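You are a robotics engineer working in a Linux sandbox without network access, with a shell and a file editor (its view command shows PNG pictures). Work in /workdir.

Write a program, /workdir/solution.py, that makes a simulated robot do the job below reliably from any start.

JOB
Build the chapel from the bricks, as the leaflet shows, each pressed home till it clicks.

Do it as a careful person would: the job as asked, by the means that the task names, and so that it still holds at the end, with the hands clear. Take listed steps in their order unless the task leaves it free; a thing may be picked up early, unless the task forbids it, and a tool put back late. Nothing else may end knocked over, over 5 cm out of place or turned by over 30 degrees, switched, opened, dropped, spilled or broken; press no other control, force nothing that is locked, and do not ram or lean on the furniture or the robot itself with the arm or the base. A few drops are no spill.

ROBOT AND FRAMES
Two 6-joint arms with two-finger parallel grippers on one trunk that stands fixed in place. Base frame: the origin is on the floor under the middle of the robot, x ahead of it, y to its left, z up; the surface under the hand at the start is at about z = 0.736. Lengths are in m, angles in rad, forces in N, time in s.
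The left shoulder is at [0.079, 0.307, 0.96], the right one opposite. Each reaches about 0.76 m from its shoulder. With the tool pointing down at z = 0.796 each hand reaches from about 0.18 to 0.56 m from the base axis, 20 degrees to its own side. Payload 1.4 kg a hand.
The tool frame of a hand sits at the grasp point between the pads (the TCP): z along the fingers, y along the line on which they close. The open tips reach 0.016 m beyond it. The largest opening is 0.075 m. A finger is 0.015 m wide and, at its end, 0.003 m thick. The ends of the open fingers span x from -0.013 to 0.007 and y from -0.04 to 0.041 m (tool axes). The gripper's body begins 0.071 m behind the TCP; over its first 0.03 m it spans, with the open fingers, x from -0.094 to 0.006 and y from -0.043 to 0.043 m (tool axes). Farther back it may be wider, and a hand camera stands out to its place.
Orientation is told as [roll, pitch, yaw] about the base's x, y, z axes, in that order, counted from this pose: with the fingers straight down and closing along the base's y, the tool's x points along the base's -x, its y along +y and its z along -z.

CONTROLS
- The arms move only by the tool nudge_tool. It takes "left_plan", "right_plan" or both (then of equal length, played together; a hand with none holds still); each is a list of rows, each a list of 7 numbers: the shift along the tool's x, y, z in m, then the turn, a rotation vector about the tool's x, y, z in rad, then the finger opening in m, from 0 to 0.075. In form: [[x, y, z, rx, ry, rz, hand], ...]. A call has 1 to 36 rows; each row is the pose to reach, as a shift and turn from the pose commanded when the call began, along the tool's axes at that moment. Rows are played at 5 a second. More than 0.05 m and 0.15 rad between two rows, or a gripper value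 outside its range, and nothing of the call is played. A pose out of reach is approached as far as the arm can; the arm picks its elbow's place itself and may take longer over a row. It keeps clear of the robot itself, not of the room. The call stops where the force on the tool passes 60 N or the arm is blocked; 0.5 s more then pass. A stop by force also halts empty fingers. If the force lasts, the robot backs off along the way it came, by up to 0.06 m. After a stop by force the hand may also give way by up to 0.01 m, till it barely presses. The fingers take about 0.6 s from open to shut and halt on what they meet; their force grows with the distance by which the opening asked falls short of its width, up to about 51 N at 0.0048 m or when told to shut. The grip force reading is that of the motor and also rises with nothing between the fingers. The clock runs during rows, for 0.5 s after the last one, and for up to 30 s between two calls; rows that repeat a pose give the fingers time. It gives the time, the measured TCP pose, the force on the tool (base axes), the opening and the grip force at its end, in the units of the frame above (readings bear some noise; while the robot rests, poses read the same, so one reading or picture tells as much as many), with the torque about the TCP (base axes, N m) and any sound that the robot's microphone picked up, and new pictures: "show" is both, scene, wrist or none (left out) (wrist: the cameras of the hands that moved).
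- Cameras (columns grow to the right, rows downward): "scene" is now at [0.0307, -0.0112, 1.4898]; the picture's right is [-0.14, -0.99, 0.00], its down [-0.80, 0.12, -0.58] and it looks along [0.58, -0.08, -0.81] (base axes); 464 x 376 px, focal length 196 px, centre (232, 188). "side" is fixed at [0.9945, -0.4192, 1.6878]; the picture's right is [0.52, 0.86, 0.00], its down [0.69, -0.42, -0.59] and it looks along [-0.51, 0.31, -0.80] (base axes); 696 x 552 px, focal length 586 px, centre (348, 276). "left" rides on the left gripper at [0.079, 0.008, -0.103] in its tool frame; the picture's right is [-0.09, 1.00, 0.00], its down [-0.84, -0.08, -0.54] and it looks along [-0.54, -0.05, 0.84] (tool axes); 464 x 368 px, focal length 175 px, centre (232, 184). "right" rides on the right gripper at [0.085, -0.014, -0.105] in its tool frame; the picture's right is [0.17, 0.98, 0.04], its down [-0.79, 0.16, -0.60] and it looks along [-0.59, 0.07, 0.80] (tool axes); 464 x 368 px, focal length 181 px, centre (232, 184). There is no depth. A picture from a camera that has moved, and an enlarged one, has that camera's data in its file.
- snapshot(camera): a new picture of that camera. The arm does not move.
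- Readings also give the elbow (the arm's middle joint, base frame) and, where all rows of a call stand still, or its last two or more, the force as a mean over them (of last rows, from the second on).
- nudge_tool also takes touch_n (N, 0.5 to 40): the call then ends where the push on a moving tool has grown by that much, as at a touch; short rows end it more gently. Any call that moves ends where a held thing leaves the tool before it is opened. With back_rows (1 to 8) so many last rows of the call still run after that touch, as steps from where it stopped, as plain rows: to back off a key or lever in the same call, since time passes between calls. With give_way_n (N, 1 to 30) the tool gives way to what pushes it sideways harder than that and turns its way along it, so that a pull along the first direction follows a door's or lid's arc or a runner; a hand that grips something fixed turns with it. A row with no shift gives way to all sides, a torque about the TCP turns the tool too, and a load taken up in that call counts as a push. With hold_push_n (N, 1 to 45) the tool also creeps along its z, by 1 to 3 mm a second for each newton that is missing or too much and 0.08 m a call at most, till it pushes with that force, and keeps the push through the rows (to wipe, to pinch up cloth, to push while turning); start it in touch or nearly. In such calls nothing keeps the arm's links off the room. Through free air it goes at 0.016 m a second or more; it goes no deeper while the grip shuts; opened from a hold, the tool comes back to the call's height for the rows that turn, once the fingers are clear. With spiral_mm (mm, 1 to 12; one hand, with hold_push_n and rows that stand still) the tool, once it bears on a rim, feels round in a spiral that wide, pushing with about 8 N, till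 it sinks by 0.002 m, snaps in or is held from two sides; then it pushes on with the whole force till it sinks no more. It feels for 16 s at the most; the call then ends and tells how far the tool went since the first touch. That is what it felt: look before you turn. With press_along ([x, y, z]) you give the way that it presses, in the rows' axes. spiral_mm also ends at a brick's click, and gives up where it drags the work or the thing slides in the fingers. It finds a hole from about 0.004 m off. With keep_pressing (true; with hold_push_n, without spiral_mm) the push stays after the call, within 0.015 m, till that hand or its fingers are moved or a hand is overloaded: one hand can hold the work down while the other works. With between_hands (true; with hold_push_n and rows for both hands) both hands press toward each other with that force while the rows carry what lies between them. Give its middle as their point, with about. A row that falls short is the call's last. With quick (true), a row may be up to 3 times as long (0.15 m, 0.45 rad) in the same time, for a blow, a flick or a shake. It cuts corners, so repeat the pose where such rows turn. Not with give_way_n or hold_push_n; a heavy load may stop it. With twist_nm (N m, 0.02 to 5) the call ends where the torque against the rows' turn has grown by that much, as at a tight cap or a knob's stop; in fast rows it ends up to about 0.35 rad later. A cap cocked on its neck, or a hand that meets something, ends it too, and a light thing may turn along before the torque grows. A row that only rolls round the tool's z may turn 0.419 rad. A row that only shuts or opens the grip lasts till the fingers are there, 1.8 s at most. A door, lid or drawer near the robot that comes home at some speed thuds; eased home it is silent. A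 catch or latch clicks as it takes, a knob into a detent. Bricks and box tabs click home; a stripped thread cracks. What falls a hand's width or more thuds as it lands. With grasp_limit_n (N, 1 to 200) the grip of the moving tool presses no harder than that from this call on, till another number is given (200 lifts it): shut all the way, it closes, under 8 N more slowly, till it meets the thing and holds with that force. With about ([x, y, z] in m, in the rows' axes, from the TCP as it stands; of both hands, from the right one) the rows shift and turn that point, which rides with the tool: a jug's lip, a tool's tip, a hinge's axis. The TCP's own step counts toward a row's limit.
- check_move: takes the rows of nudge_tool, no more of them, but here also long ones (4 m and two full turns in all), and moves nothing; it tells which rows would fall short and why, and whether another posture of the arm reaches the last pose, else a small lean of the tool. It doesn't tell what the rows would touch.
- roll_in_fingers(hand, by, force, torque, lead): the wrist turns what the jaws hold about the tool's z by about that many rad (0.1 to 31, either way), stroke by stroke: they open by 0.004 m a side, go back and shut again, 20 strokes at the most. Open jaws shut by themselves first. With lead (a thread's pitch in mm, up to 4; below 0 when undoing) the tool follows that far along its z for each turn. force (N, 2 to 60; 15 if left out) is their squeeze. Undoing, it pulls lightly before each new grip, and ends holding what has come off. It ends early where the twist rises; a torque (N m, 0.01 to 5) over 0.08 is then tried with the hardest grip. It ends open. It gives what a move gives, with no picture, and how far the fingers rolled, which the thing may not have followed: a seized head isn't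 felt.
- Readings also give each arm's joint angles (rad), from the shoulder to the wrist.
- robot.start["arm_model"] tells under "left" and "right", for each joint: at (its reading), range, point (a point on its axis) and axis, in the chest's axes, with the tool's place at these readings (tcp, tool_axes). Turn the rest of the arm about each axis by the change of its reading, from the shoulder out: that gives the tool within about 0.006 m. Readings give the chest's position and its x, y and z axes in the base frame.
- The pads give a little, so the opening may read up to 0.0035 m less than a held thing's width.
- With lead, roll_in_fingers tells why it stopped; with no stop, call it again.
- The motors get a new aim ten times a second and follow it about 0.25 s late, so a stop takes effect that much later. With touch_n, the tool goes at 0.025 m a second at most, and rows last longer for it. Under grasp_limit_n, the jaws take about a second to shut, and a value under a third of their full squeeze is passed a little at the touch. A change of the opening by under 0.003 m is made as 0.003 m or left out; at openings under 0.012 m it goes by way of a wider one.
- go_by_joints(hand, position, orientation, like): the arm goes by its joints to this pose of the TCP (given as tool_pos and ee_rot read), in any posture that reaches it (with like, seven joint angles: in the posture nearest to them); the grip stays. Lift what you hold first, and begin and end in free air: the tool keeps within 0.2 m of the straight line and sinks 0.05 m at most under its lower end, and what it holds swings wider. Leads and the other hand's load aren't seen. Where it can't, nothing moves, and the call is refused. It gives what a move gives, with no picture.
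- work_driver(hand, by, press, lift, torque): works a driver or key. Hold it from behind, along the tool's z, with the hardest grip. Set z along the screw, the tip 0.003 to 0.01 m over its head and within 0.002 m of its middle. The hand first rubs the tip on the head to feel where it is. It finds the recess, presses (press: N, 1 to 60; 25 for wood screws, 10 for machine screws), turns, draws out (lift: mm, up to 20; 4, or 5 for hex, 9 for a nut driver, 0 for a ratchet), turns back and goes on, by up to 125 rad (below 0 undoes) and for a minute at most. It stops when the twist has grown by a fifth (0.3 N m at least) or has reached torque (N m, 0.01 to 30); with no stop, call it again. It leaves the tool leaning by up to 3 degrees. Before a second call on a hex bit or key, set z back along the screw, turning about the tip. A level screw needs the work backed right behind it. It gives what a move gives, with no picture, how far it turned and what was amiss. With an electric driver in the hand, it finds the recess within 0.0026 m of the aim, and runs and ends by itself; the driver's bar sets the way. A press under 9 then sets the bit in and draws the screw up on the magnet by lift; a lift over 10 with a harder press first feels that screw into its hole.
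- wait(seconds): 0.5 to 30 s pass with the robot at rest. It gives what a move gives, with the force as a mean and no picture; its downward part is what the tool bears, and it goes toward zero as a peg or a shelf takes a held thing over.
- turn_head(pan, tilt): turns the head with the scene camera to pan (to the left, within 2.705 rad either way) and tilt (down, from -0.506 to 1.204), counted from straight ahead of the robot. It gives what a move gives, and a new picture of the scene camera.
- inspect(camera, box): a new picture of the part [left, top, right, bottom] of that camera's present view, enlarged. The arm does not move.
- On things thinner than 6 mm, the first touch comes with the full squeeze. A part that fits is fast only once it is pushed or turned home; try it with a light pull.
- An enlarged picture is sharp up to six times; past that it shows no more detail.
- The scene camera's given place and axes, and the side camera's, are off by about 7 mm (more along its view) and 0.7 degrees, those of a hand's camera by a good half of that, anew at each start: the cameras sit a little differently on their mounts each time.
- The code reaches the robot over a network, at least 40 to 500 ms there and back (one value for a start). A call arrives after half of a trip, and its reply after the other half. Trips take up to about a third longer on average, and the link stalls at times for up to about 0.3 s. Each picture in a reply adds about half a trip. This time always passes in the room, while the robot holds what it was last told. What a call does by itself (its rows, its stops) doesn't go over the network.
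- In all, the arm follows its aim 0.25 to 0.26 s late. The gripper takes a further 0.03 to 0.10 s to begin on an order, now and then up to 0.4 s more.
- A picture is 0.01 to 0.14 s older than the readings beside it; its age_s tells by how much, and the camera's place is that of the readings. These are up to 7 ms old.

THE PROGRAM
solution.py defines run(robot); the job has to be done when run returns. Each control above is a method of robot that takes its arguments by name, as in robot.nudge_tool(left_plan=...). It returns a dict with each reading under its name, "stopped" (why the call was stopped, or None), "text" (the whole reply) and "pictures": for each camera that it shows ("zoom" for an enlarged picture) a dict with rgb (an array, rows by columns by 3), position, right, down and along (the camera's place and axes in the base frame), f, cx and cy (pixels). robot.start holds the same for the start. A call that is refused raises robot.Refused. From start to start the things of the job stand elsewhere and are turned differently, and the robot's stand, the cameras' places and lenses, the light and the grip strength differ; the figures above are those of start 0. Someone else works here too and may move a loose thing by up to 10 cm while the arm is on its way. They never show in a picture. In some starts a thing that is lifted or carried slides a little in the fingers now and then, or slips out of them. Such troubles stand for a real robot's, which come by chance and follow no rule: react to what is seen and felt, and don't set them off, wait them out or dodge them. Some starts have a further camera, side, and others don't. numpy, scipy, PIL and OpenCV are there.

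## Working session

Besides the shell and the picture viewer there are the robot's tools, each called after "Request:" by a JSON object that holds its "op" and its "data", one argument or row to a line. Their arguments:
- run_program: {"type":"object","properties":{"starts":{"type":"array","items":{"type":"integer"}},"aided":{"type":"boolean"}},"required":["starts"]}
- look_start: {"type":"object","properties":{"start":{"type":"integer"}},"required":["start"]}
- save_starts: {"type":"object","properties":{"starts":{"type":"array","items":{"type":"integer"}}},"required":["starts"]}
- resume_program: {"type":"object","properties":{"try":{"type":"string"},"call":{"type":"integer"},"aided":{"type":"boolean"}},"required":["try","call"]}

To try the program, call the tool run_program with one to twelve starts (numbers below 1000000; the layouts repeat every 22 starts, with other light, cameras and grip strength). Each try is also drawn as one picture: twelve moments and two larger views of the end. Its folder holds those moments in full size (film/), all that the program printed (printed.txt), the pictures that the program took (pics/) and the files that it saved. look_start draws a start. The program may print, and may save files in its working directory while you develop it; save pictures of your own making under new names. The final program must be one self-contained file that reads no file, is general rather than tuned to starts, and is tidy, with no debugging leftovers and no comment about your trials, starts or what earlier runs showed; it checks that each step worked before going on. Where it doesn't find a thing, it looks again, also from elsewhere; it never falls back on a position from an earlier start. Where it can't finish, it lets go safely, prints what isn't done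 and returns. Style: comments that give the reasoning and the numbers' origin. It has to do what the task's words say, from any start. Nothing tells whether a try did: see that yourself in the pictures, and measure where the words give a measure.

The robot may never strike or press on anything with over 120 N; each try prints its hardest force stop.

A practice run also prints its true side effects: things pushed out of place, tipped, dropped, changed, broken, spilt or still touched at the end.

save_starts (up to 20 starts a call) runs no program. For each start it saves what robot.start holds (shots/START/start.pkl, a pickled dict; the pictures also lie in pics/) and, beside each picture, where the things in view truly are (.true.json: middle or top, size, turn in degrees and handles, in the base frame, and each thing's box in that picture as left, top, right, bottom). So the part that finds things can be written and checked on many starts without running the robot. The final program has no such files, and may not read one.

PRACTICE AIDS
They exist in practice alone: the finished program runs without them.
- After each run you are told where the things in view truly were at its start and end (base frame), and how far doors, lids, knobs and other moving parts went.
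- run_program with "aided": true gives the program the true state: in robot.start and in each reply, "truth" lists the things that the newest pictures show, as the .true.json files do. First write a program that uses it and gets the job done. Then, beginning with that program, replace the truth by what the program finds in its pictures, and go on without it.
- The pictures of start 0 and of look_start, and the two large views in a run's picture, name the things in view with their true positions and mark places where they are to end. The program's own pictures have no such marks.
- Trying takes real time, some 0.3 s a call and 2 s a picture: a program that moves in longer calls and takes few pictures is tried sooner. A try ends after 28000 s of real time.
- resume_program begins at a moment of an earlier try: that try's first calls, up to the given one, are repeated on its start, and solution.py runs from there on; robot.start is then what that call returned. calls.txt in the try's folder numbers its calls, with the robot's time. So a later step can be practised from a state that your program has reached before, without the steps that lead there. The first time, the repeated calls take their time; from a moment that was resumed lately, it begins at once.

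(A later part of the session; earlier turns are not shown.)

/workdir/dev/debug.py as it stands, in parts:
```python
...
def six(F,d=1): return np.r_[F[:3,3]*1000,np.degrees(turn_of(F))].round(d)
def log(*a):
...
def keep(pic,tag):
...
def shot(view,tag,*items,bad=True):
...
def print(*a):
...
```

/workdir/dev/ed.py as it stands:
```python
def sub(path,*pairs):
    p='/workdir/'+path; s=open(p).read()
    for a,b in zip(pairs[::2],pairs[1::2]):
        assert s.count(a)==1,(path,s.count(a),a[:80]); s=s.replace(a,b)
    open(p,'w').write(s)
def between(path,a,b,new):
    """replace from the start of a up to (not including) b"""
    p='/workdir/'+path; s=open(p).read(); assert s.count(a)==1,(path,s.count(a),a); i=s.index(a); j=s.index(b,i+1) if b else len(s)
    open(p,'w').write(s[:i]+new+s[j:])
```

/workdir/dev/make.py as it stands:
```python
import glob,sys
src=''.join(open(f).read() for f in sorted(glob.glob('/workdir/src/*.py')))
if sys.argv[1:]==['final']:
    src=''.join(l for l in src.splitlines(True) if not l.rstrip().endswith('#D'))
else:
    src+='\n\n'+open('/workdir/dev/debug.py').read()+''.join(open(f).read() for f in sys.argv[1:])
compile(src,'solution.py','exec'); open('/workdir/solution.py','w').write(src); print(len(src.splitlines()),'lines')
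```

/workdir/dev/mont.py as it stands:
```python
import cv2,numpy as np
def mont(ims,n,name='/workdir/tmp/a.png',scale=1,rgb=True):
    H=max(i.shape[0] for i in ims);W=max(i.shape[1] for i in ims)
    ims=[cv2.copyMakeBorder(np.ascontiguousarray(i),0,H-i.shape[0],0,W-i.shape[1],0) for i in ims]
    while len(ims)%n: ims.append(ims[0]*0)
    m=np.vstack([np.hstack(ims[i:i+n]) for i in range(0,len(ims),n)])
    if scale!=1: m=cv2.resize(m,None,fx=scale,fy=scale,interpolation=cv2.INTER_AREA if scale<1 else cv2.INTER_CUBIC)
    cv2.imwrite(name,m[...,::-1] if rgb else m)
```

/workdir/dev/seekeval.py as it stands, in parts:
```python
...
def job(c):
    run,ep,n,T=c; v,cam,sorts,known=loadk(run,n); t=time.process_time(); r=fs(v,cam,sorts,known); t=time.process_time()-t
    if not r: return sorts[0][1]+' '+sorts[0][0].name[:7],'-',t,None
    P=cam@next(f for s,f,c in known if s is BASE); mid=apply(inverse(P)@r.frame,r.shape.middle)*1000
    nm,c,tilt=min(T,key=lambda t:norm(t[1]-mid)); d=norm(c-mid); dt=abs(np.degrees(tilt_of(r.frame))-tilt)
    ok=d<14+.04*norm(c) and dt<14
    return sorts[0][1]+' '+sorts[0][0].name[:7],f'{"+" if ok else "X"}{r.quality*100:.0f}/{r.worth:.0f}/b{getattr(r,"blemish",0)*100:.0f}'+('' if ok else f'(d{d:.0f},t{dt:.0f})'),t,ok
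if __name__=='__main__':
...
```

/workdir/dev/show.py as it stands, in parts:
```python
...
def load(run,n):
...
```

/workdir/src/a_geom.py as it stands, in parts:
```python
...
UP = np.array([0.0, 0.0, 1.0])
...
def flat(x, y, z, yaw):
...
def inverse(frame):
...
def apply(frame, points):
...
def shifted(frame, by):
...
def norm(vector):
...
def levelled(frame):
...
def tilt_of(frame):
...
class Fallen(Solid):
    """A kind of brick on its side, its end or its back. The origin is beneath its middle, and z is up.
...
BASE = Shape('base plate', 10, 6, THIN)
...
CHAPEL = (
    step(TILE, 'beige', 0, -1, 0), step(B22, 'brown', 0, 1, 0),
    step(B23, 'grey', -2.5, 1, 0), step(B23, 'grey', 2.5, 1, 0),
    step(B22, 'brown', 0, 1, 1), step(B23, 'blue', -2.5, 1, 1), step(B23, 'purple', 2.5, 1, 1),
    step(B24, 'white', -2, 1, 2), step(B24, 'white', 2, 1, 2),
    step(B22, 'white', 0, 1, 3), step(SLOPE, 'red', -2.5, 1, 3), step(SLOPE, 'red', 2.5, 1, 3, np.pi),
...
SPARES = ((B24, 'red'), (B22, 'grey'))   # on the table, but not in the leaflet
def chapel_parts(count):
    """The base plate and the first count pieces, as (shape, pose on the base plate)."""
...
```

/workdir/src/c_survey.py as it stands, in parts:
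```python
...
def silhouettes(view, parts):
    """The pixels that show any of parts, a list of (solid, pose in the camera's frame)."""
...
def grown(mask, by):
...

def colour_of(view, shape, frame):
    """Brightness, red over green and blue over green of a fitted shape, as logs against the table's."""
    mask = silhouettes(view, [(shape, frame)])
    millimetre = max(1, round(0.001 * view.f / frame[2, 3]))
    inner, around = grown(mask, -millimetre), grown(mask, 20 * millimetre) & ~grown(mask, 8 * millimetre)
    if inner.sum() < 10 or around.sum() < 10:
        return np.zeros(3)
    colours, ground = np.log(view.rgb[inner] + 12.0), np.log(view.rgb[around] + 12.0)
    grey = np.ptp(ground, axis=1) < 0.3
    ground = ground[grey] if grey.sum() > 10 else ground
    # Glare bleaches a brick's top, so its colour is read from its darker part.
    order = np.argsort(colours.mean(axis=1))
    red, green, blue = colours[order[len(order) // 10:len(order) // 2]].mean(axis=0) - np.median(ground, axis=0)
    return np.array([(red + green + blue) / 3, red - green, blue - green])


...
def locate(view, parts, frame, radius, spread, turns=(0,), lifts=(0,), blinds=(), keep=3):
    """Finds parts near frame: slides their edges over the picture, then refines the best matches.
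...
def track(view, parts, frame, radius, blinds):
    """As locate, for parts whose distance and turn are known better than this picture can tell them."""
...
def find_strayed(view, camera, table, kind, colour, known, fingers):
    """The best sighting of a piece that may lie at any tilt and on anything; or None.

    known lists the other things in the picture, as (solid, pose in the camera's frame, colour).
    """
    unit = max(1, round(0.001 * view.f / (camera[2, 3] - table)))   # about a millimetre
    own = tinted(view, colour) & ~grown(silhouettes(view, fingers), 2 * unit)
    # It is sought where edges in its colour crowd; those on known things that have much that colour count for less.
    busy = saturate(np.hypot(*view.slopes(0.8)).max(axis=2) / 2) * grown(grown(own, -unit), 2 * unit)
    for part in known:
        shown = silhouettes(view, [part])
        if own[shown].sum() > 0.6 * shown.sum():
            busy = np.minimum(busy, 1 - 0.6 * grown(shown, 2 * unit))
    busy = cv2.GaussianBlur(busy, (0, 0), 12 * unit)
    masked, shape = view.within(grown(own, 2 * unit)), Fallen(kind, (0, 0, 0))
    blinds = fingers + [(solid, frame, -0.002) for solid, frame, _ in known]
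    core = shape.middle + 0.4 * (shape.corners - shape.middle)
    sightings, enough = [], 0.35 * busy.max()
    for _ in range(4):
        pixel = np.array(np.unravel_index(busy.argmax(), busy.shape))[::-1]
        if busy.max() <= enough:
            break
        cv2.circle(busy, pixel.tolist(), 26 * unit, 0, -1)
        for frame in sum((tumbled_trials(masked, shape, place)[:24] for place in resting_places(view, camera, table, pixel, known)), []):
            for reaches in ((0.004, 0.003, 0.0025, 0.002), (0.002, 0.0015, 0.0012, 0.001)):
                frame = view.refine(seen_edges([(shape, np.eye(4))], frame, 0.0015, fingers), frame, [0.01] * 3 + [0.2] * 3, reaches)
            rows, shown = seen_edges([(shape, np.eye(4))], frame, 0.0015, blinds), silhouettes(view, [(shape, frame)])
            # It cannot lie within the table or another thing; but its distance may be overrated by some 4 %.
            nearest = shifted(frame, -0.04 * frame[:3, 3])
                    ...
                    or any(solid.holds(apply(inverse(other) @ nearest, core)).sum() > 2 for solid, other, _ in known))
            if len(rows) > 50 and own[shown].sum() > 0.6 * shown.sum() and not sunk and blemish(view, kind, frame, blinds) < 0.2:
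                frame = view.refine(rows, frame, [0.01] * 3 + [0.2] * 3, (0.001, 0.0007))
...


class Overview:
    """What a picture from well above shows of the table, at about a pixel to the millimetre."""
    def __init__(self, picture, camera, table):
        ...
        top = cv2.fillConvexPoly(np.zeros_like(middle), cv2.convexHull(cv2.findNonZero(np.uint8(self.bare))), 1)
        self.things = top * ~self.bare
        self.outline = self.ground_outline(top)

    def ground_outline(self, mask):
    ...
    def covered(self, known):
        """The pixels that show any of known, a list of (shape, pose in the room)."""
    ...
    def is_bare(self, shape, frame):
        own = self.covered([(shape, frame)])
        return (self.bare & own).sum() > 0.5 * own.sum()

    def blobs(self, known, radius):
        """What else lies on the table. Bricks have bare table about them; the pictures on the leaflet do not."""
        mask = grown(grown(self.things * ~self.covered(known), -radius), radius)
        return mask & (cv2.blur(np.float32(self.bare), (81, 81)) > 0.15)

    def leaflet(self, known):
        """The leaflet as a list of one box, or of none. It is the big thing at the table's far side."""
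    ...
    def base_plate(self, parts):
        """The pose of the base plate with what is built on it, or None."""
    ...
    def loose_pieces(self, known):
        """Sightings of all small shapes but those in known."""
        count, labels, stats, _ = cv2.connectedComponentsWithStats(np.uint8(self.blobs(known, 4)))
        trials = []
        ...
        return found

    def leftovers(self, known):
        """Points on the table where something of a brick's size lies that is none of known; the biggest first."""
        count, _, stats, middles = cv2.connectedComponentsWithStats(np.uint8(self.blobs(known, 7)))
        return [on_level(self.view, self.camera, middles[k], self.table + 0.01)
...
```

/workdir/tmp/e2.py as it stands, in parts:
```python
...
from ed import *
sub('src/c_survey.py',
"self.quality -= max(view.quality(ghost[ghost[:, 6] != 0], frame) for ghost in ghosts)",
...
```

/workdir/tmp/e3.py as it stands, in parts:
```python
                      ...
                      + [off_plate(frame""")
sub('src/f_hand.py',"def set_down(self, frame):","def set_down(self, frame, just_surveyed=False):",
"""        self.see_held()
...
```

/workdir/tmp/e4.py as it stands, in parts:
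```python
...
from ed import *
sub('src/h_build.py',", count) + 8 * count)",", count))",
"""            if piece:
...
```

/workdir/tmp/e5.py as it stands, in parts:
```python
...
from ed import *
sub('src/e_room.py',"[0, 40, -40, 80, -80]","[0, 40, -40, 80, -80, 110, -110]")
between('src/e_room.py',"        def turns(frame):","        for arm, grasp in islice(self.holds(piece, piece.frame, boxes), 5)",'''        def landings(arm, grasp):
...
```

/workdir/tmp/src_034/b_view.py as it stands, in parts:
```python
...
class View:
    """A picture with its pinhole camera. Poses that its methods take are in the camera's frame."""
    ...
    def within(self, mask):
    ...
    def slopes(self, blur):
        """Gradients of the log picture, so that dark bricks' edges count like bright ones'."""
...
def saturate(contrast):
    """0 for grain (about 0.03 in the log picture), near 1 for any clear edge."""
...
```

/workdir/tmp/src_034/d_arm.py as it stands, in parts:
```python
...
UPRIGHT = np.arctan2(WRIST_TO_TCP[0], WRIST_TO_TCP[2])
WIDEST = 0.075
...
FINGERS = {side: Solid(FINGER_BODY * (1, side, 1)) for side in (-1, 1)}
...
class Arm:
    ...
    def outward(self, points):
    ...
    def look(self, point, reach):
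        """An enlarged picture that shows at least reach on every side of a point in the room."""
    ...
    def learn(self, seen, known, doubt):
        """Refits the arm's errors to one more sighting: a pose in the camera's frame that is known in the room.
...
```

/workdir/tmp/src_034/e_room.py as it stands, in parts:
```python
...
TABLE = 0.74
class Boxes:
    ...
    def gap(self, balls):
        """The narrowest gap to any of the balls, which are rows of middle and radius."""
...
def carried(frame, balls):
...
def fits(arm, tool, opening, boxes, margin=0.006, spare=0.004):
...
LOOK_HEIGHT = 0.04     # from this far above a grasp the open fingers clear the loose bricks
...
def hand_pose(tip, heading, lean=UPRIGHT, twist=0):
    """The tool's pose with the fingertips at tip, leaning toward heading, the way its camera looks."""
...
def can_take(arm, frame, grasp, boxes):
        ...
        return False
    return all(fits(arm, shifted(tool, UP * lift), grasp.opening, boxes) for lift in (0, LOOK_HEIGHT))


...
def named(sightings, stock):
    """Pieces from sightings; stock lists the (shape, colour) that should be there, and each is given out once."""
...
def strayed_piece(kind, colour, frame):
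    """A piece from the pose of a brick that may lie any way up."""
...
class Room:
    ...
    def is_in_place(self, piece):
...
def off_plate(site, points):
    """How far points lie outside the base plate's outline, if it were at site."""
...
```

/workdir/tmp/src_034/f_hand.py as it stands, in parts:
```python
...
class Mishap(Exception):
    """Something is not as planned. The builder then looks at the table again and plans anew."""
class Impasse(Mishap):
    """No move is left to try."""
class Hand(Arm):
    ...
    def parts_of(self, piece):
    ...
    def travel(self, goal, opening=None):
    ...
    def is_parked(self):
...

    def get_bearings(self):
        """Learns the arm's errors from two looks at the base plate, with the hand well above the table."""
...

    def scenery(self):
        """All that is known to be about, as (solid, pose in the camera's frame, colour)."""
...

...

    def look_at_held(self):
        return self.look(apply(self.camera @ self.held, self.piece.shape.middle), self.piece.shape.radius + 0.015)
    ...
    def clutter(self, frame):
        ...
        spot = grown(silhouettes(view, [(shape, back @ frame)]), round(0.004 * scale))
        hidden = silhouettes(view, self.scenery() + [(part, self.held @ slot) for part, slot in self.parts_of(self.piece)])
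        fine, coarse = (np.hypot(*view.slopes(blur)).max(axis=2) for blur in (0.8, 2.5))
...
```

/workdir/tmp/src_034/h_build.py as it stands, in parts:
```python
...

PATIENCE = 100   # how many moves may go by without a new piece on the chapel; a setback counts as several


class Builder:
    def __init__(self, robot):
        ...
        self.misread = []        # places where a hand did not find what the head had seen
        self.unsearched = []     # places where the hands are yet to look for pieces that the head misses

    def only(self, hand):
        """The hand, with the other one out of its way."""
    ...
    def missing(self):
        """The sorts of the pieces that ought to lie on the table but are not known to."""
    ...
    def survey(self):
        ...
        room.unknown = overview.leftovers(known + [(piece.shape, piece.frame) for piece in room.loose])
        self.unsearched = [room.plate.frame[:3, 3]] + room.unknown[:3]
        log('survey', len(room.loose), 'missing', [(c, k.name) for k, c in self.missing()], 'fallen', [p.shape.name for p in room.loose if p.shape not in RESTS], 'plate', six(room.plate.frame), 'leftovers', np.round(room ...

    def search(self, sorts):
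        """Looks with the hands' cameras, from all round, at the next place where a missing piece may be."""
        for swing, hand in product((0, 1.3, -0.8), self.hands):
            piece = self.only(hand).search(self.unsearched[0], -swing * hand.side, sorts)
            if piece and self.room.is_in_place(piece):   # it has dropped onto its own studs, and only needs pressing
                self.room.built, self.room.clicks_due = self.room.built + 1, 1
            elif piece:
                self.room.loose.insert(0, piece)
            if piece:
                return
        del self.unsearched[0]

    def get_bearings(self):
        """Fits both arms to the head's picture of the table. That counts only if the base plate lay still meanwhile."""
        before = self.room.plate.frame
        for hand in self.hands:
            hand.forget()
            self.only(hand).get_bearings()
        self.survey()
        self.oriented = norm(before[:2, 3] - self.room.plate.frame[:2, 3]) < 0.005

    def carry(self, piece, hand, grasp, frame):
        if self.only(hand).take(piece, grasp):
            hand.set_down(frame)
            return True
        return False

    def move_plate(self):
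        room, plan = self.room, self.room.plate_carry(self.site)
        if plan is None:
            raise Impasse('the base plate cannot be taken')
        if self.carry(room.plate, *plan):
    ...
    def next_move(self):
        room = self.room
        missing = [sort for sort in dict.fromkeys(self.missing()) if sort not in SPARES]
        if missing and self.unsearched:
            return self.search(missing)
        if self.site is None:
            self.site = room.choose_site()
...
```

View /workdir/tmp/a.png

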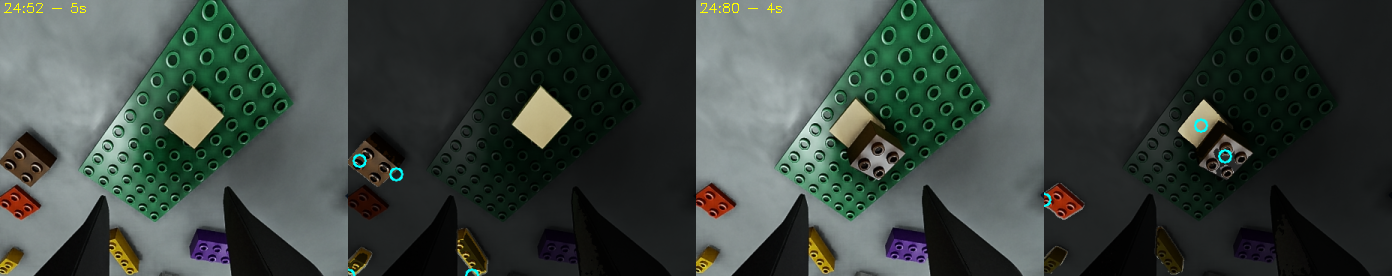

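```bash
cd /workdir && python3 - <<'E'
import sys; sys.path.insert(0,'dev')
from ed import *
between('src/c_survey.py','    # It is sought where edges in its colour crowd','    blinds = fingers +','''    # It is sought where edges in its colour crowd; those on known things that have that colour count for less.
    busy = saturate(np.hypot(*view.slopes(0.8)).max(axis=2) / 2) * grown(grown(own, -unit), 2 * unit)
    alike = [part for part in known if part[0] is not BASE and share(own, silhouettes(view, [part])) > 0.25]
    busy = cv2.GaussianBlur(busy * (1 - 0.7 * grown(silhouettes(view, alike), 3 * unit)), (0, 0), 12 * unit,
                            borderType=cv2.BORDER_CONSTANT)
    masked, shape = view.within(grown(own, 4 * unit)), Fallen(kind, (0, 0, 0))
''')
sub('src/c_survey.py','own[shown].sum() > 0.6 * shown.sum() and not sunk','share(own, shown) > 0.35 and not sunk','''def colour_of(''','''def share(mask, region):
    return (mask & region).sum() / max(region.sum(), 1)


def colour_of(''','''        own = self.covered([(shape, frame)])
        return (self.bare & own).sum() > 0.5 * own.sum()
''','''        return share(self.bare, self.covered([(shape, frame)])) > 0.5
''')
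sub('dev/seekeval.py',"/b{getattr(r,\"blemish\",0)*100:.0f}","")
E
time python3 dev/seekeval.py '034'
```

```text
034_15:70 brown 2x2 bri: +94/143
034_15:108 grey 2x3 bri: +84/140
034_15:142 blue 2x3 bri: +95/180
034_15:146 blue 2x3 bri: +93/144
034_15:309 red 2x2 pla: X77/48(d21,t75) - +96/133 X75/61(d4,t19) - -
034_15:327 red 2x2 pla: - - +96/135 +95/104 X75/55(d14,t105) -
034_24:52 beige 2x2 til: +98/72
034_24:55 beige 2x2 til: +98/72
034_24:80 brown 2x2 bri: +91/108
034_24:134 brown 2x2 bri: X74/46(d45,t88)
034_24:137 brown 2x2 bri: X74/53(d32,t63)
034_24:196 blue 2x3 bri: +91/165 +90/133 +92/152
034_24:201 blue 2x3 bri: +91/159
034_24:227 purple 2x3 bri: +91/185
034_24:309 red 2x3 slo: +94/118 +96/101 X72/52(d19,t8) +95/88 +94/100 +94/108
034_24:332 red 2x3 slo: +94/111 +96/101 +82/92 - +95/102 +94/108
034_24:360 red 2x3 slo: +93/118 +95/98 +93/120 - +95/120 +96/106
034_24:414 red 2x3 slo: +93/99 +94/110 - +90/109
034_32:110 grey 2x3 bri: +97/199
034_32:156 blue 2x3 bri: +93/197
034_32:270 red 2x3 slo: +91/127
034_32:273 red 2x3 slo: +92/130
034_32:276 red 2x3 slo: +91/127
034_32:279 red 2x3 slo: +91/127 +89/113
034_32:311 light blue 2x2 bri: - - +92/77
034_32:316 light blue 2x2 bri: - - -
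034_9:51 beige 2x2 til: +92/68
034_9:90 brown 2x2 bri: +93/139
034_9:111 grey 2x3 bri: +84/109
034_9:142 grey 2x3 bri: +93/153 +95/167
034_9:170 brown 2x2 bri: +94/138
034_9:173 brown 2x2 bri: +94/136
good 48 bad 6 n 68 time 9.416157420455882
real	5m23.987s
user	10m40.596s
sys	0m0.454s
```

```bash
cd /workdir && python3 - <<'E'
import sys; sys.path.insert(0,'dev')
from ed import *
between('src/f_hand.py','    def scenery(self):','    def look_at_held','''    def scenery(self, without=None):
        """The known things on the table, as (solid, pose in the camera's frame, colour)."""
        room, back = self.room, inverse(self.camera)
        pieces = [piece for piece in room.loose + [room.plate] if piece not in (self.piece, without)]
        built = CHAPEL[:room.built] if room.plate in pieces else ()
        return ([(piece.shape, back @ piece.frame, piece.colour) for piece in pieces]
                + [(shape, back @ room.plate.frame @ slot, colour) for shape, colour, slot in built])

    def search(self, point, swing, sorts):
        """Looks at a point, heading outward but for swing. Lists what it sees of these sorts, as (quality, piece)."""
        heading, boxes, finds = np.arctan2(*self.outward(point)[1::-1]) + swing, self.room.boxes(), []
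        tools = (hand_pose(apply(flat(*point, heading), (-back, 0, up)), heading, lean)
                 for back in (0, 0.04, 0.08, 0.12, 0.16, -0.04) for up in (0.08, 0.12, 0.16) for lean in (0, UPRIGHT))
        for tool in islice((tool for tool in tools if fits(self, tool, WIDEST, boxes, 0.025)), 1):
            self.travel(tool, WIDEST)
            view = self.look(point, 0.12)
            keep(dict(view=dict(view.__dict__), camera=self.camera, sorts=[(k.name, c) for k, c in sorts], known=[(s.name, f, c) for s, f, c in self.scenery()] + [(1 if s is FINGERS[1] else -1, f, None) for s, f, _ in self.blinds()]), 'seek')  #D
            for kind, colour in sorts:
                seen = find_strayed(view, self.camera, TABLE, kind, colour, self.scenery(), self.blinds())
                log('  search', self.name, swing, colour, kind.name, seen and (seen.quality, seen.worth, six(inverse(self.room.plate.frame) @ seen.frame)))  #D
                if seen:
                    finds.append((seen.quality, strayed_piece(kind, colour, seen.frame)))
        return finds

    def sight(self, piece, radius, learn=False):
        """Finds a piece within radius of where it is thought to be."""
        view = self.look(apply(piece.frame, piece.shape.middle), piece.shape.radius + radius + 0.012)
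        parts, guess, tipping = self.parts_of(piece), inverse(self.camera) @ piece.frame, 0.06 if piece.perched else 0.02
        eye, spread, blinds = inverse(guess)[:3, 3], (0.008, 0.008, 0.004, tipping, tipping, 0.1), self.blinds()
        if piece in self.room.loose:
            blinds += [(solid, frame, -0.003) for solid, frame, _ in self.scenery(piece) if solid.top > 0.012]
        if radius > 0.008:
            seen, quality = (locate_on_studs if piece is self.room.plate else locate)(
                view, parts, guess, radius, spread, blinds=blinds, turns=(-0.1, 0, 0.1), lifts=(-0.006, 0, 0.006))
        elif eye[2] > 0.5 * norm(eye):
            seen, quality = locate(view, parts, guess, radius, spread, blinds=blinds, keep=2)
        else:   # seen flatter than 30 degrees, a piece shows too little of its top to tell its distance
            seen, quality = track(view, parts, guess, radius, blinds)
        log('  sight', piece.name, quality, six(inverse(piece.frame) @ self.camera @ seen)); shot(view, 'sight', (parts, seen, blinds))  #D
        # The less a match agrees with what was expected, the better it has to be.
        near = radius <= 0.008 or norm(np.cross(seen[:3, 3], guess[:3, 3])) < 0.004 * norm(eye)
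        if quality < (0.85 if tilt_of(inverse(guess) @ seen) > 0.15 else 0.5 if radius <= 0.008 else 0.62 if near else 0.68):
            piece.lost = True
            raise Mishap(f'the {piece.name} is not where it was seen')
        if learn and piece.surveyed:
            self.learn(seen, piece.frame, (0.004, 0.004, 0.002, 0.015, 0.015, 0.04))
        piece.perched = piece.perched or tilt_of(self.camera @ seen) > 0.15 and piece in self.room.loose
        piece.frame, piece.surveyed = self.camera @ seen if piece.perched else levelled(self.camera @ seen), False

''')
sub('src/f_hand.py',"hidden = silhouettes(view, self.scenery() + [(part","hidden = silhouettes(view, self.scenery() + self.blinds() + [(part",
"near = radius <= 0.008 or norm(","near = norm(")
between('src/h_build.py','    def search(self, sorts):','    def get_bearings','''    def search(self, sorts):
        """Looks with the hands' cameras, from all round, wherever a piece that the head misses may be. None if in vain."""
        room, finds = self.room, []
        self.searches += 1
        top = max(slot[2, 3] + shape.top for shape, slot in chapel_parts(room.built))
        places = [room.plate.frame[:3, 3] + UP * top / 2] + room.unknown[:3]
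        for point in places:
            for swing, hand in product(np.add((0, 1.3, -0.8), 0.4 * np.sin(self.searches - 1)), self.hands):
                for quality, piece in self.only(hand).search(point, -swing * hand.side, sorts):
                    if quality > CLEAR_FIND:
                        return piece
                    finds.append((quality, piece))
                    # A doubtful find at the picture's edge gets a look of its own.
                    if len(places) < 6 and norm(np.subtract(places, piece.frame[:3, 3])[:, :2]).min() > 0.06:
                        places.append(piece.frame[:3, 3])
        return max(finds, key=lambda find: find[0])[1] if finds else None

    def recover(self, sorts):
        room, piece = self.room, self.search(sorts)
        self.searched = piece is None
        if piece and off_plate(room.plate.frame, piece.frame[None, :3, 3]) < 0.03:
            for hand in self.hands:   # the same camera has to tell where both are
                if not hand.is_parked():
                    with suppress(Mishap):
                        hand.sight(room.plate, 0.01)
        if piece and room.is_in_place(piece):   # it has dropped onto its own studs, and only needs pressing
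            room.built, room.clicks_due = room.built + 1, 1
        elif piece:
            room.loose.insert(0, piece)

''')
sub('src/h_build.py','''        self.unsearched = []     # places where the hands are yet to look for pieces that the head misses
''','''        self.searches = 0        # how often the hands have looked for pieces that the head misses
        self.searched = False    # whether they have done so in vain since the head's last look
        self.unseen = len(CHAPEL)   # the fewest pieces that have ever been missing
''','''        self.unsearched = [room.plate.frame[:3, 3]] + room.unknown[:3]
''','''        self.searched = False
''','''        missing = [sort for sort in dict.fromkeys(self.missing()) if sort not in SPARES]
        if missing and self.unsearched:
            return self.search(missing)
''','''        missing = [sort for sort in self.missing() if sort not in SPARES]
        if missing and not self.searched:
            return self.recover(list(dict.fromkeys(missing)))
        if len(missing) > self.unseen:   # it may lie just where the next piece is to go
            raise Impasse('a piece has gone missing')
        self.unseen = len(missing)
''','''a setback counts as several
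''','''a setback counts as several
CLEAR_FIND = 0.83   # a wrong pose of a brick can match nearly this share of its edges
''')
sub('src/e_room.py','''    return all(fits(arm, shifted(tool, UP * lift), grasp.opening, boxes) for lift in (0, LOOK_HEIGHT))
''','''    sight = np.pad(np.linspace(arm.mount[:3, 3], 0.3 * arm.mount[:3, 3], 12), ((0, 0), (0, 1)))   # the camera has to see the piece
    return (all(fits(arm, shifted(tool, UP * lift), grasp.opening, boxes) for lift in (0, LOOK_HEIGHT))
            and boxes.gap(carried(tool, sight)) > 0)
''')
sub('src/c_survey.py','''        self.things = top * ~self.bare
''','''        self.things = top * ~self.bare
        self.things[np.flatnonzero(self.bare.mean(axis=1) > 0.6).max(initial=0):] = 0   # the robot's own beam
''','''    def blobs(self, known, radius):
''','''    def blobs(self, hidden, radius):
''','''        """What else lies on the table. Bricks''','''        """What lies on the table outside the mask hidden. Bricks''','self.things * ~self.covered(known), -radius), radius)','self.things * ~hidden, -radius), radius)',
'self.blobs(known, 4)','self.blobs(self.covered(known), 4)','self.blobs(known, 7)','self.blobs(grown(self.covered(known), 10), 6)')
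E
sed -n 1,40p tmp/t6.py; sed -n 1,30p tmp/f2.py
```

```text
import sys; sys.path.insert(0,'dev')
from lib import *
S={int(f[7:-4]):pickle.load(open(f,'rb')) for f in glob.glob('tmp/sv/*.pkl')}; out=pickle.load(open('tmp/maps.pkl','rb'))
for n in sorted(S):
    pic,TR=S[n]; v=View(pic)
    ov=Overview(pic,v.frame,0.74); B=ov.base_plate([(BASE,np.eye(4))]); lift=UP*(0.74-B[2,3]); B=levelled(shifted(B,lift))
    ov=Overview(pic,shifted(v.frame,lift),0.74); L=ov.leaflet([(BASE,B)])
    found=ov.loose_pieces([(BASE,B)])
    P=named(found,[s[:2] for s in CHAPEL]+list(SPARES))
    bad=[]
    off=np.array(TR[0]['centre'][:2])-B[:2,3]
    for t in TR[1:]:
        p=min(P,key=lambda p:norm(p.frame[:2,3]+off-t['centre'][:2]))
        if p.shape is not shape_of(t['name']) or not t['name'].startswith(p.colour) or norm(p.frame[:2,3]+off-t['centre'][:2])>.02: bad.append((t['name'],t['centre'],p.name))
    print(n,len(found),len(P),bad,'worst colour %.1f'%max(min(colour_miss(s.colour,c) for c in STOCK[s.shape]) for s in found))
    out[n]=dict(plate=B,outline=ov.outline,leaflet=L,found=[(p.shape.name,p.colour,p.frame) for p in P])
pickle.dump(out,open('tmp/maps.pkl','wb'))
import sys,glob,time; sys.path.insert(0,'/workdir/dev')
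from lib import *
print([(s.name,round(s.top*1e3,1)) for s in falls(SLOPE)],falls(SLOPE)[0].rest[2,:3])
ims=[]
for s in sys.argv[1:]:
    p=pickle.load(open(glob.glob(f'runs/029_start{s}/k*_fallen.pkl')[0],'rb')); t=time.time()
    cam=shifted(View(p).frame,UP*p['head_error']); ov=Overview(p,cam,TABLE); known=[(BASE,p['plate'])]; ov.leaflet(known)
    found=ov.loose_pieces(known); img=p['rgb'].copy(); print(s,len(found),time.time()-t)
    for f in found:
        G=inverse(cam)@f.frame; u,v=ov.view.project(apply(G,f.shape.middle)).astype(int)
        if f.shape.kind is f.shape and f.quality>.8 and f.shape is not TILE: continue
        w=View(cropped(p,np.array([u-45,v-45]),(u+45,v+45))); im=draw(w,seen_edges([(f.shape,np.eye(4))],G,.0015),G,None,1.5,(0,255,0))
        im=cv2.resize(im,(135,135)); cv2.putText(im,f.shape.name.replace(' brick','').replace('2x3 sl','sl'),(1,10),0,.35,(0,255,255)); cv2.putText(im,f'{s} q{f.quality:.2f} w{f.worth:.0f} c{min(colour_miss(f.colour,c) for c in STOCK[f.shape.kind]):.1f}',(1,130),0,.35,(0,255,255)); ims.append(im)
ims+=[0*ims[0]]*(-len(ims)%10)
cv2.imwrite('tmp/a.png',np.vstack([np.hstack(ims[i:i+10]) for i in range(0,len(ims),10)])[...,::-1])
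```

```bash
cd /workdir && sed -i 's/STOCK\[s.shape\]) for s in found))/STOCK[s.shape.kind]) for s in found),"left",np.round(ov.leftovers([(BASE,B)]+[(p.shape,p.frame) for p in P]),2).tolist())/' tmp/t6.py && (python3 tmp/t6.py > tmp/t6.out 2>&1 &) ; cat > tmp/l1.py <<'E'
import sys; sys.path.insert(0,'/workdir/dev')
from lib import *
for run,n in (('034_start32',310),('034_start32',315),('034_start24',133),('034_start24',413),('034_start15',308),('034_start9',141)):
    p=pickle.load(open(f'runs/{run}/k{n:03d}_survey.pkl','rb')); ov=Overview(p,shifted(View(p).frame,UP*p['head_error']),TABLE)
    B=ov.base_plate(chapel_parts(p['built'])); known=[(s,B@f) for s,f in chapel_parts(p['built'])]; ov.leaflet(known)
    P=named(ov.loose_pieces(known),[s[:2] for s in CHAPEL[p['built']:]]+list(SPARES))
    print(run,n,len(P),20-p['built'],np.round(ov.leftovers(known+[(q.shape,q.frame) for q in P]),3)[...,:2].tolist())
E
python3 tmp/l1.py; sleep 200; cat tmp/t6.out | cut -c1-150
```

```text
034_start32 310 8 8 []
034_start32 315 8 8 []
034_start24 133 16 16 []
034_start24 413 9 10 []
034_start15 308 6 7 []
034_start9 141 16 17 [[0.369, -0.146]]
```

```bash
cd /workdir && (timeout 500 python3 dev/sim.py f "[1]" "range(0,22,2)" 2>&1 | tail -4 | cut -c1-250); cat tmp/t6.out | cut -c1-150
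```

```text
0 20 20 [] worst colour 3.4 left []
1 21 20 [] worst colour 3.1 left []
2 20 20 [] worst colour 1.8 left []
3 20 20 [] worst colour 2.5 left []
4 20 20 [] worst colour 3.5 left []
5 22 20 [] worst colour 3.6 left []
6 20 20 [] worst colour 2.1 left []
7 20 20 [] worst colour 4.1 left []
8 21 20 [] worst colour 3.3 left []
11 20 20 [] worst colour 1.9 left []
12 20 20 [] worst colour 1.8 left []
13 21 20 [] worst colour 3.1 left []
14 21 20 [] worst colour 3.0 left []
16 20 20 [] worst colour 1.7 left []
17 20 20 [] worst colour 3.0 left []
18 21 20 [] worst colour 3.3 left []
19 20 20 [] worst colour 2.2 left []
20 20 20 [] worst colour 2.4 left []
21 20 20 [] worst colour 2.7 left []
```

```bash
cd /workdir && python3 dev/make.py dev/exp7.py
```

```text
2621 lines
```

Request:
{"op": "run_program", "data": {
  "starts": [46,49,53,57],
  "aided": true
}}

```text
start 46: the program ran to its end; ended at 1536 s after 799 calls; force stops 1, the hardest at 60 N; side effects: none; picture: runs/035_start46/film.png
truly, at the start (base frame, m): green base plate middle [0.422, 0.015, 0.751], turned 93.0 degrees; beige two-by-two building tile middle [0.564, 0.038, 0.749], turned 155.0 degrees; brown two-by-two brick middle [0.277, -0.092, 0.758], turned -11.0 degrees; grey two-by-three brick middle [0.365, 0.496, 0.758], turned 149.0 degrees; grey two-by-three brick middle [0.455, 0.299, 0.758], turned -98.0 degrees; blue two-by-three brick middle [0.449, -0.345, 0.758], turned -74.0 degrees; brown two-by-two brick middle [0.585, 0.241, 0.758], turned 98.0 degrees; purple two-by-three brick middle [0.605, -0.029, 0.758], turned -139.0 degrees; white two-by-four brick middle [0.374, -0.386, 0.758], turned -137.0 degrees; white two-by-four brick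 middle [0.515, -0.149, 0.758], turned -159.0 degrees; red two-by-three sloped brick middle [0.453, 0.447, 0.758], turned -108.0 degrees; white two-by-two brick middle [0.618, 0.079, 0.758], turned -164.0 degrees; red two-by-three sloped brick middle [0.542, -0.312, 0.758], turned -173.0 degrees; light blue two-by-two brick middle [0.543, 0.094, 0.758], turned -66.0 degrees; red two-by-two building plate middle [0.285, -0.153, 0.751], turned 72.0 degrees; yellow one-by-two brick middle [0.309, -0.251, 0.758], turned -97.0 degrees
truly, at the end (base frame, m): green base plate middle [0.366, -0.008, 0.751], turned 89.0 degrees; beige two-by-two building tile middle [0.35, -0.008, 0.756], turned 89.0 degrees; brown two-by-two brick middle [0.382, -0.009, 0.764], turned -91.0 degrees; grey two-by-three brick middle [0.381, -0.049, 0.764], turned -91.0 degrees; grey two-by-three brick middle [0.383, 0.031, 0.764], turned 89.0 degrees; blue two-by-three brick middle [0.383, 0.031, 0.783], turned 89.0 degrees; brown two-by-two brick middle [0.382, -0.009, 0.783], turned 179.0 degrees; purple two-by-three brick middle [0.338, -0.16, 0.762], turned -19.0 degrees; white two-by-four brick middle [0.374, -0.386, 0.758], turned -137.0 degrees; white two-by-four brick middle [0.515, -0.149, 0.758], turned -159.0 degrees; red two-by-three sloped brick middle [0.425, 0.405, 0.758], turned -83.0 degrees; white two-by-two brick middle [0.554, 0.332, 0.758], turned -177.0 degrees; red two-by-three sloped brick middle [0.547, -0.312, 0.758], turned -102.0 degrees; light blue two-by-two brick middle [0.543, 0.094, 0.758], turned -66.0 degrees; red two-by-two building plate middle [0.285, -0.153, 0.751], turned 72.0 degrees; yellow one-by-two brick middle [0.309, -0.251, 0.758], turned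 -97.0 degrees
Not done: purple 2x3 brick, white 2x4 brick, white 2x4 brick

start 49: the program ran to its end; ended at 3558 s after 1761 calls; force stops 0; side effects: none; picture: runs/035_start49/film.png
truly, at the start (base frame, m): green base plate middle [0.462, -0.058, 0.753], turned 164.0 degrees; beige two-by-two building tile middle [0.455, 0.034, 0.751], turned -145.0 degrees; brown two-by-two brick middle [0.341, -0.004, 0.759], turned -136.0 degrees; grey two-by-three brick middle [0.536, 0.115, 0.759], turned 81.0 degrees; grey two-by-three brick middle [0.369, 0.111, 0.759], turned 58.0 degrees; blue two-by-three brick middle [0.44, 0.32, 0.759], turned -65.0 degrees; brown two-by-two brick middle [0.679, -0.088, 0.759], turned -72.0 degrees; purple two-by-three brick middle [0.585, -0.125, 0.759], turned -157.0 degrees; white two-by-four brick middle [0.49, -0.451, 0.759], turned 180.0 degrees; white two-by-four brick middle [0.343, 0.396, 0.759], turned -169.0 degrees; red two-by-three sloped brick middle [0.344, -0.175, 0.759], turned -10.0 degrees; white two-by-two brick middle [0.683, -0.196, 0.759], turned -74.0 degrees; red two-by-three sloped brick middle [0.492, 0.189, 0.759], turned -165.0 degrees; light blue two-by-two brick middle [0.539, -0.202, 0.759], turned -153.0 degrees; red two-by-two building plate middle [0.453, -0.214, 0.753], turned 48.0 degrees; yellow one-by-two brick middle [0.711, 0.412, 0.759], turned 48.0 degrees
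truly, at the end (base frame, m): green base plate middle [0.341, -0.037, 0.753], turned 73.0 degrees; beige two-by-two building tile middle [0.325, -0.032, 0.757], turned 163.0 degrees; brown two-by-two brick middle [0.356, -0.041, 0.785], turned -17.0 degrees; grey two-by-three brick middle [0.345, -0.079, 0.766], turned 73.0 degrees; grey two-by-three brick middle [0.368, -0.003, 0.766], turned 73.0 degrees; blue two-by-three brick middle [0.368, -0.003, 0.785], turned 73.0 degrees; brown two-by-two brick middle [0.356, -0.041, 0.766], turned -17.0 degrees; purple two-by-three brick middle [0.345, -0.079, 0.785], turned -107.0 degrees; white two-by-four brick middle [0.347, -0.072, 0.804], turned 73.0 degrees; white two-by-four brick middle [0.365, -0.01, 0.804], turned -107.0 degrees; red two-by-three sloped brick middle [0.368, -0.003, 0.823], turned 73.0 degrees; white two-by-two brick middle [0.356, -0.041, 0.823], turned -17.0 degrees; red two-by-three sloped brick middle [0.345, -0.079, 0.823], turned -107.0 degrees; light blue two-by-two brick middle [0.356, -0.041, 0.842], turned -107.0 degrees; red two-by-two building plate middle [0.356, -0.041, 0.855], turned 73.0 degrees; yellow one-by-two brick middle [0.349, -0.038, 0.926], turned 73.0 degrees
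The chapel is built.

start 53: the program ran to its end; ended at 4256 s after 2125 calls; force stops 0; side effects: chapel on the floor; picture: runs/035_start53/film.png
truly, at the start (base frame, m): green base plate middle [0.348, -0.049, 0.738], turned -143.0 degrees; beige two-by-two building tile middle [0.487, -0.59, 0.736], turned 22.0 degrees; brown two-by-two brick middle [0.379, -0.338, 0.744], turned -71.0 degrees; grey two-by-three brick middle [0.205, -0.486, 0.744], turned 105.0 degrees; grey two-by-three brick middle [0.515, -0.32, 0.744], turned -63.0 degrees; blue two-by-three brick middle [0.601, -0.212, 0.744], turned 157.0 degrees; brown two-by-two brick middle [0.264, -0.384, 0.744], turned 81.0 degrees; purple two-by-three brick middle [0.463, 0.018, 0.744], turned 2.0 degrees; white two-by-four brick middle [0.34, -0.447, 0.744], turned 64.0 degrees; white two-by-four brick middle [0.437, -0.123, 0.744], turned 91.0 degrees; red two-by-three sloped brick middle [0.668, 0.009, 0.744], turned -71.0 degrees; white two-by-two brick middle [0.509, 0.308, 0.744], turned -172.0 degrees; red two-by-three sloped brick middle [0.517, -0.166, 0.744], turned -137.0 degrees; light blue two-by-two brick middle [0.57, 0.055, 0.744], turned -92.0 degrees; red two-by-two building plate middle [0.545, -0.512, 0.738], turned 109.0 degrees; yellow one-by-two brick middle [0.362, 0.248, 0.744], turned -18.0 degrees
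truly, at the end (base frame, m): green base plate middle [0.27, -0.057, 0.738], turned -98.0 degrees; beige two-by-two building tile middle [0.254, -0.054, 0.742], turned 172.0 degrees; brown two-by-two brick middle [0.285, -0.059, 0.751], turned -8.0 degrees; grey two-by-three brick middle [0.28, -0.098, 0.751], turned 82.0 degrees; grey two-by-three brick middle [0.291, -0.019, 0.751], turned 82.0 degrees; blue two-by-three brick middle [0.291, -0.019, 0.77], turned -98.0 degrees; brown two-by-two brick middle [0.285, -0.059, 0.77], turned 82.0 degrees; purple two-by-three brick middle [0.28, -0.098, 0.77], turned 82.0 degrees; white two-by-four brick middle [0.281, -0.091, 0.789], turned -98.0 degrees; white two-by-four brick middle [0.29, -0.027, 0.789], turned 82.0 degrees; red two-by-three sloped brick middle [0.28, -0.099, 0.808], turned -98.0 degrees; white two-by-two brick middle [0.285, -0.059, 0.809], turned 82.0 degrees; red two-by-three sloped brick middle [0.291, -0.019, 0.808], turned 82.0 degrees; light blue two-by-two brick middle [0.286, -0.055, 0.831], turned 172.0 degrees; red two-by-two building plate middle [0.286, -0.052, 0.844], turned 81.0 degrees; yellow one-by-two brick middle [0.254, 0.074, 0.748], turned 66.0 degrees
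Not done: yellow 1x2 brick, yellow 1x2 brick, yellow 1x4 bri

start 57: the program ran to its end; ended at 2464 s after 1464 calls; force stops 0; side effects: none; picture: runs/035_start57/film.png
truly, at the start (base frame, m): green base plate middle [0.607, 0.058, 0.746], turned -177.0 degrees; beige two-by-two building tile middle [0.358, -0.036, 0.744], turned 91.0 degrees; brown two-by-two brick middle [0.46, -0.12, 0.753], turned -179.0 degrees; grey two-by-three brick middle [0.712, -0.294, 0.753], turned -57.0 degrees; grey two-by-three brick middle [0.398, -0.214, 0.753], turned -117.0 degrees; blue two-by-three brick middle [0.314, 0.367, 0.753], turned 65.0 degrees; brown two-by-two brick middle [0.327, 0.094, 0.753], turned 133.0 degrees; purple two-by-three brick middle [0.63, -0.17, 0.753], turned -134.0 degrees; white two-by-four brick middle [0.497, -0.238, 0.753], turned 41.0 degrees; white two-by-four brick middle [0.651, 0.282, 0.753], turned 163.0 degrees; red two-by-three sloped brick middle [0.546, 0.18, 0.753], turned -11.0 degrees; white two-by-two brick middle [0.668, 0.151, 0.753], turned 153.0 degrees; red two-by-three sloped brick middle [0.464, -0.029, 0.753], turned -147.0 degrees; light blue two-by-two brick middle [0.573, -0.406, 0.753], turned 78.0 degrees; red two-by-two building plate middle [0.235, -0.218, 0.746], turned 42.0 degrees; yellow one-by-two brick middle [0.471, 0.064, 0.753], turned 81.0 degrees
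truly, at the end (base frame, m): green base plate middle [0.345, -0.036, 0.746], turned -90.0 degrees; beige two-by-two building tile middle [0.329, -0.036, 0.751], turned 0.0 degrees; brown two-by-two brick middle [0.361, -0.036, 0.778], turned 0.0 degrees; grey two-by-three brick middle [0.361, -0.076, 0.759], turned -90.0 degrees; grey two-by-three brick middle [0.361, 0.004, 0.759], turned -90.0 degrees; blue two-by-three brick middle [0.361, 0.004, 0.778], turned -90.0 degrees; brown two-by-two brick middle [0.361, -0.036, 0.759], turned 0.0 degrees; purple two-by-three brick middle [0.361, -0.076, 0.778], turned -90.0 degrees; white two-by-four brick middle [0.361, -0.004, 0.797], turned 90.0 degrees; white two-by-four brick middle [0.361, -0.068, 0.797], turned 90.0 degrees; red two-by-three sloped brick middle [0.361, -0.076, 0.817], turned -90.0 degrees; white two-by-two brick middle [0.361, -0.036, 0.817], turned -90.0 degrees; red two-by-three sloped brick middle [0.361, 0.004, 0.817], turned 90.0 degrees; light blue two-by-two brick middle [0.361, -0.036, 0.836], turned 90.0 degrees; red two-by-two building plate middle [0.361, -0.036, 0.849], turned 90.0 degrees; yellow one-by-two brick middle [0.353, -0.036, 0.862], turned -90.0 degrees
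The chapel is built.
```

```bash
cd /workdir; for s in 46 49 53 57; do echo == $s $(grep -c INJECT runs/035_start$s/trace.txt) $(tail -1 runs/035_start$s/trace.txt); grep "MISHAP" runs/035_start$s/trace.txt | grep -v "slipped" | cut -c1-90 | sed 's/MISHAP//;s/ brick//;s/is not where it was seen/NW/' | head -24 | tr '\n' ';'; echo; done; grep -n "BUILT 1[234]\|INJECT 1[2345]" runs/035_start53/trace.txt; grep -n "BUILT 6\|INJECT 6" runs/035_start46/trace.txt
```

```text
== 46 5 [216] END real 1689.82 cpu 366.97
[102]  the grey 2x3 NW;[142]  the left arm stopped short: stopped in row 6 (left hand): the force on the to;[210]  the purple 2x3 is out of reach;[211]  the purple 2x3 is out of reach;[212]  the purple 2x3 is out of reach;[213]  the purple 2x3 is out of reach;[214]  the purple 2x3 is out of reach;[215]  the purple 2x3 is out of reach;[216]  the purple 2x3 is out of reach;
== 49 10 [566] END real 3759.66 cpu 471.77
[043]  the yellow 1x4 NW;[073]  the beige 2x2 tile NW;[075]  the beige 2x2 tile NW;[205]  the brown 2x2 NW;[476]  the red 2x2 plate NW;
== 53 6 [604] END real 4678.90 cpu 1057.09
[025]  the red 2x3 sloped NW;[214]  the purple 2x3 NW;[234]  the purple 2x3 is out of reach;[389]  the base plate has been moved;[458]  the yellow 1x4 NW;[463]  the yellow 1x4 NW;[472]  the yellow 1x4 NW;[513]  the yellow 1x2 NW;[517]  the yellow 1x2 NW;[526]  the yellow 1x2 NW;[537]  the yellow 1x2 NW;[542]  the yellow 1x2 NW;[553]  the yellow 1x2 NW;[562]  the yellow 1x2 NW;[566]  the yellow 1x2 NW;[570]  the yellow 1x2 NW;[574]  the yellow 1x2 NW;[578]  the yellow 1x2 NW;[582]  the yellow 1x2 NW;[588]  the yellow 1x2 NW;[592]  the yellow 1x2 NW;[604]  the yellow 1x2 NW;
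== 57 10 [479] END real 2675.29 cpu 271.27

587:[366] BUILT 12 red 2x3 sloped brick t 1914.80 due 0
603:[377] BUILT 13 light blue 2x2 brick t 1960.40 due 0
655:[413] BUILT 14 red 2x2 plate t 2111.20 due 1
317:[196] BUILT 6 blue 2x3 brick t 1198.40 due 0
325:[200] INJECT 6 purple 2x3 brick
```

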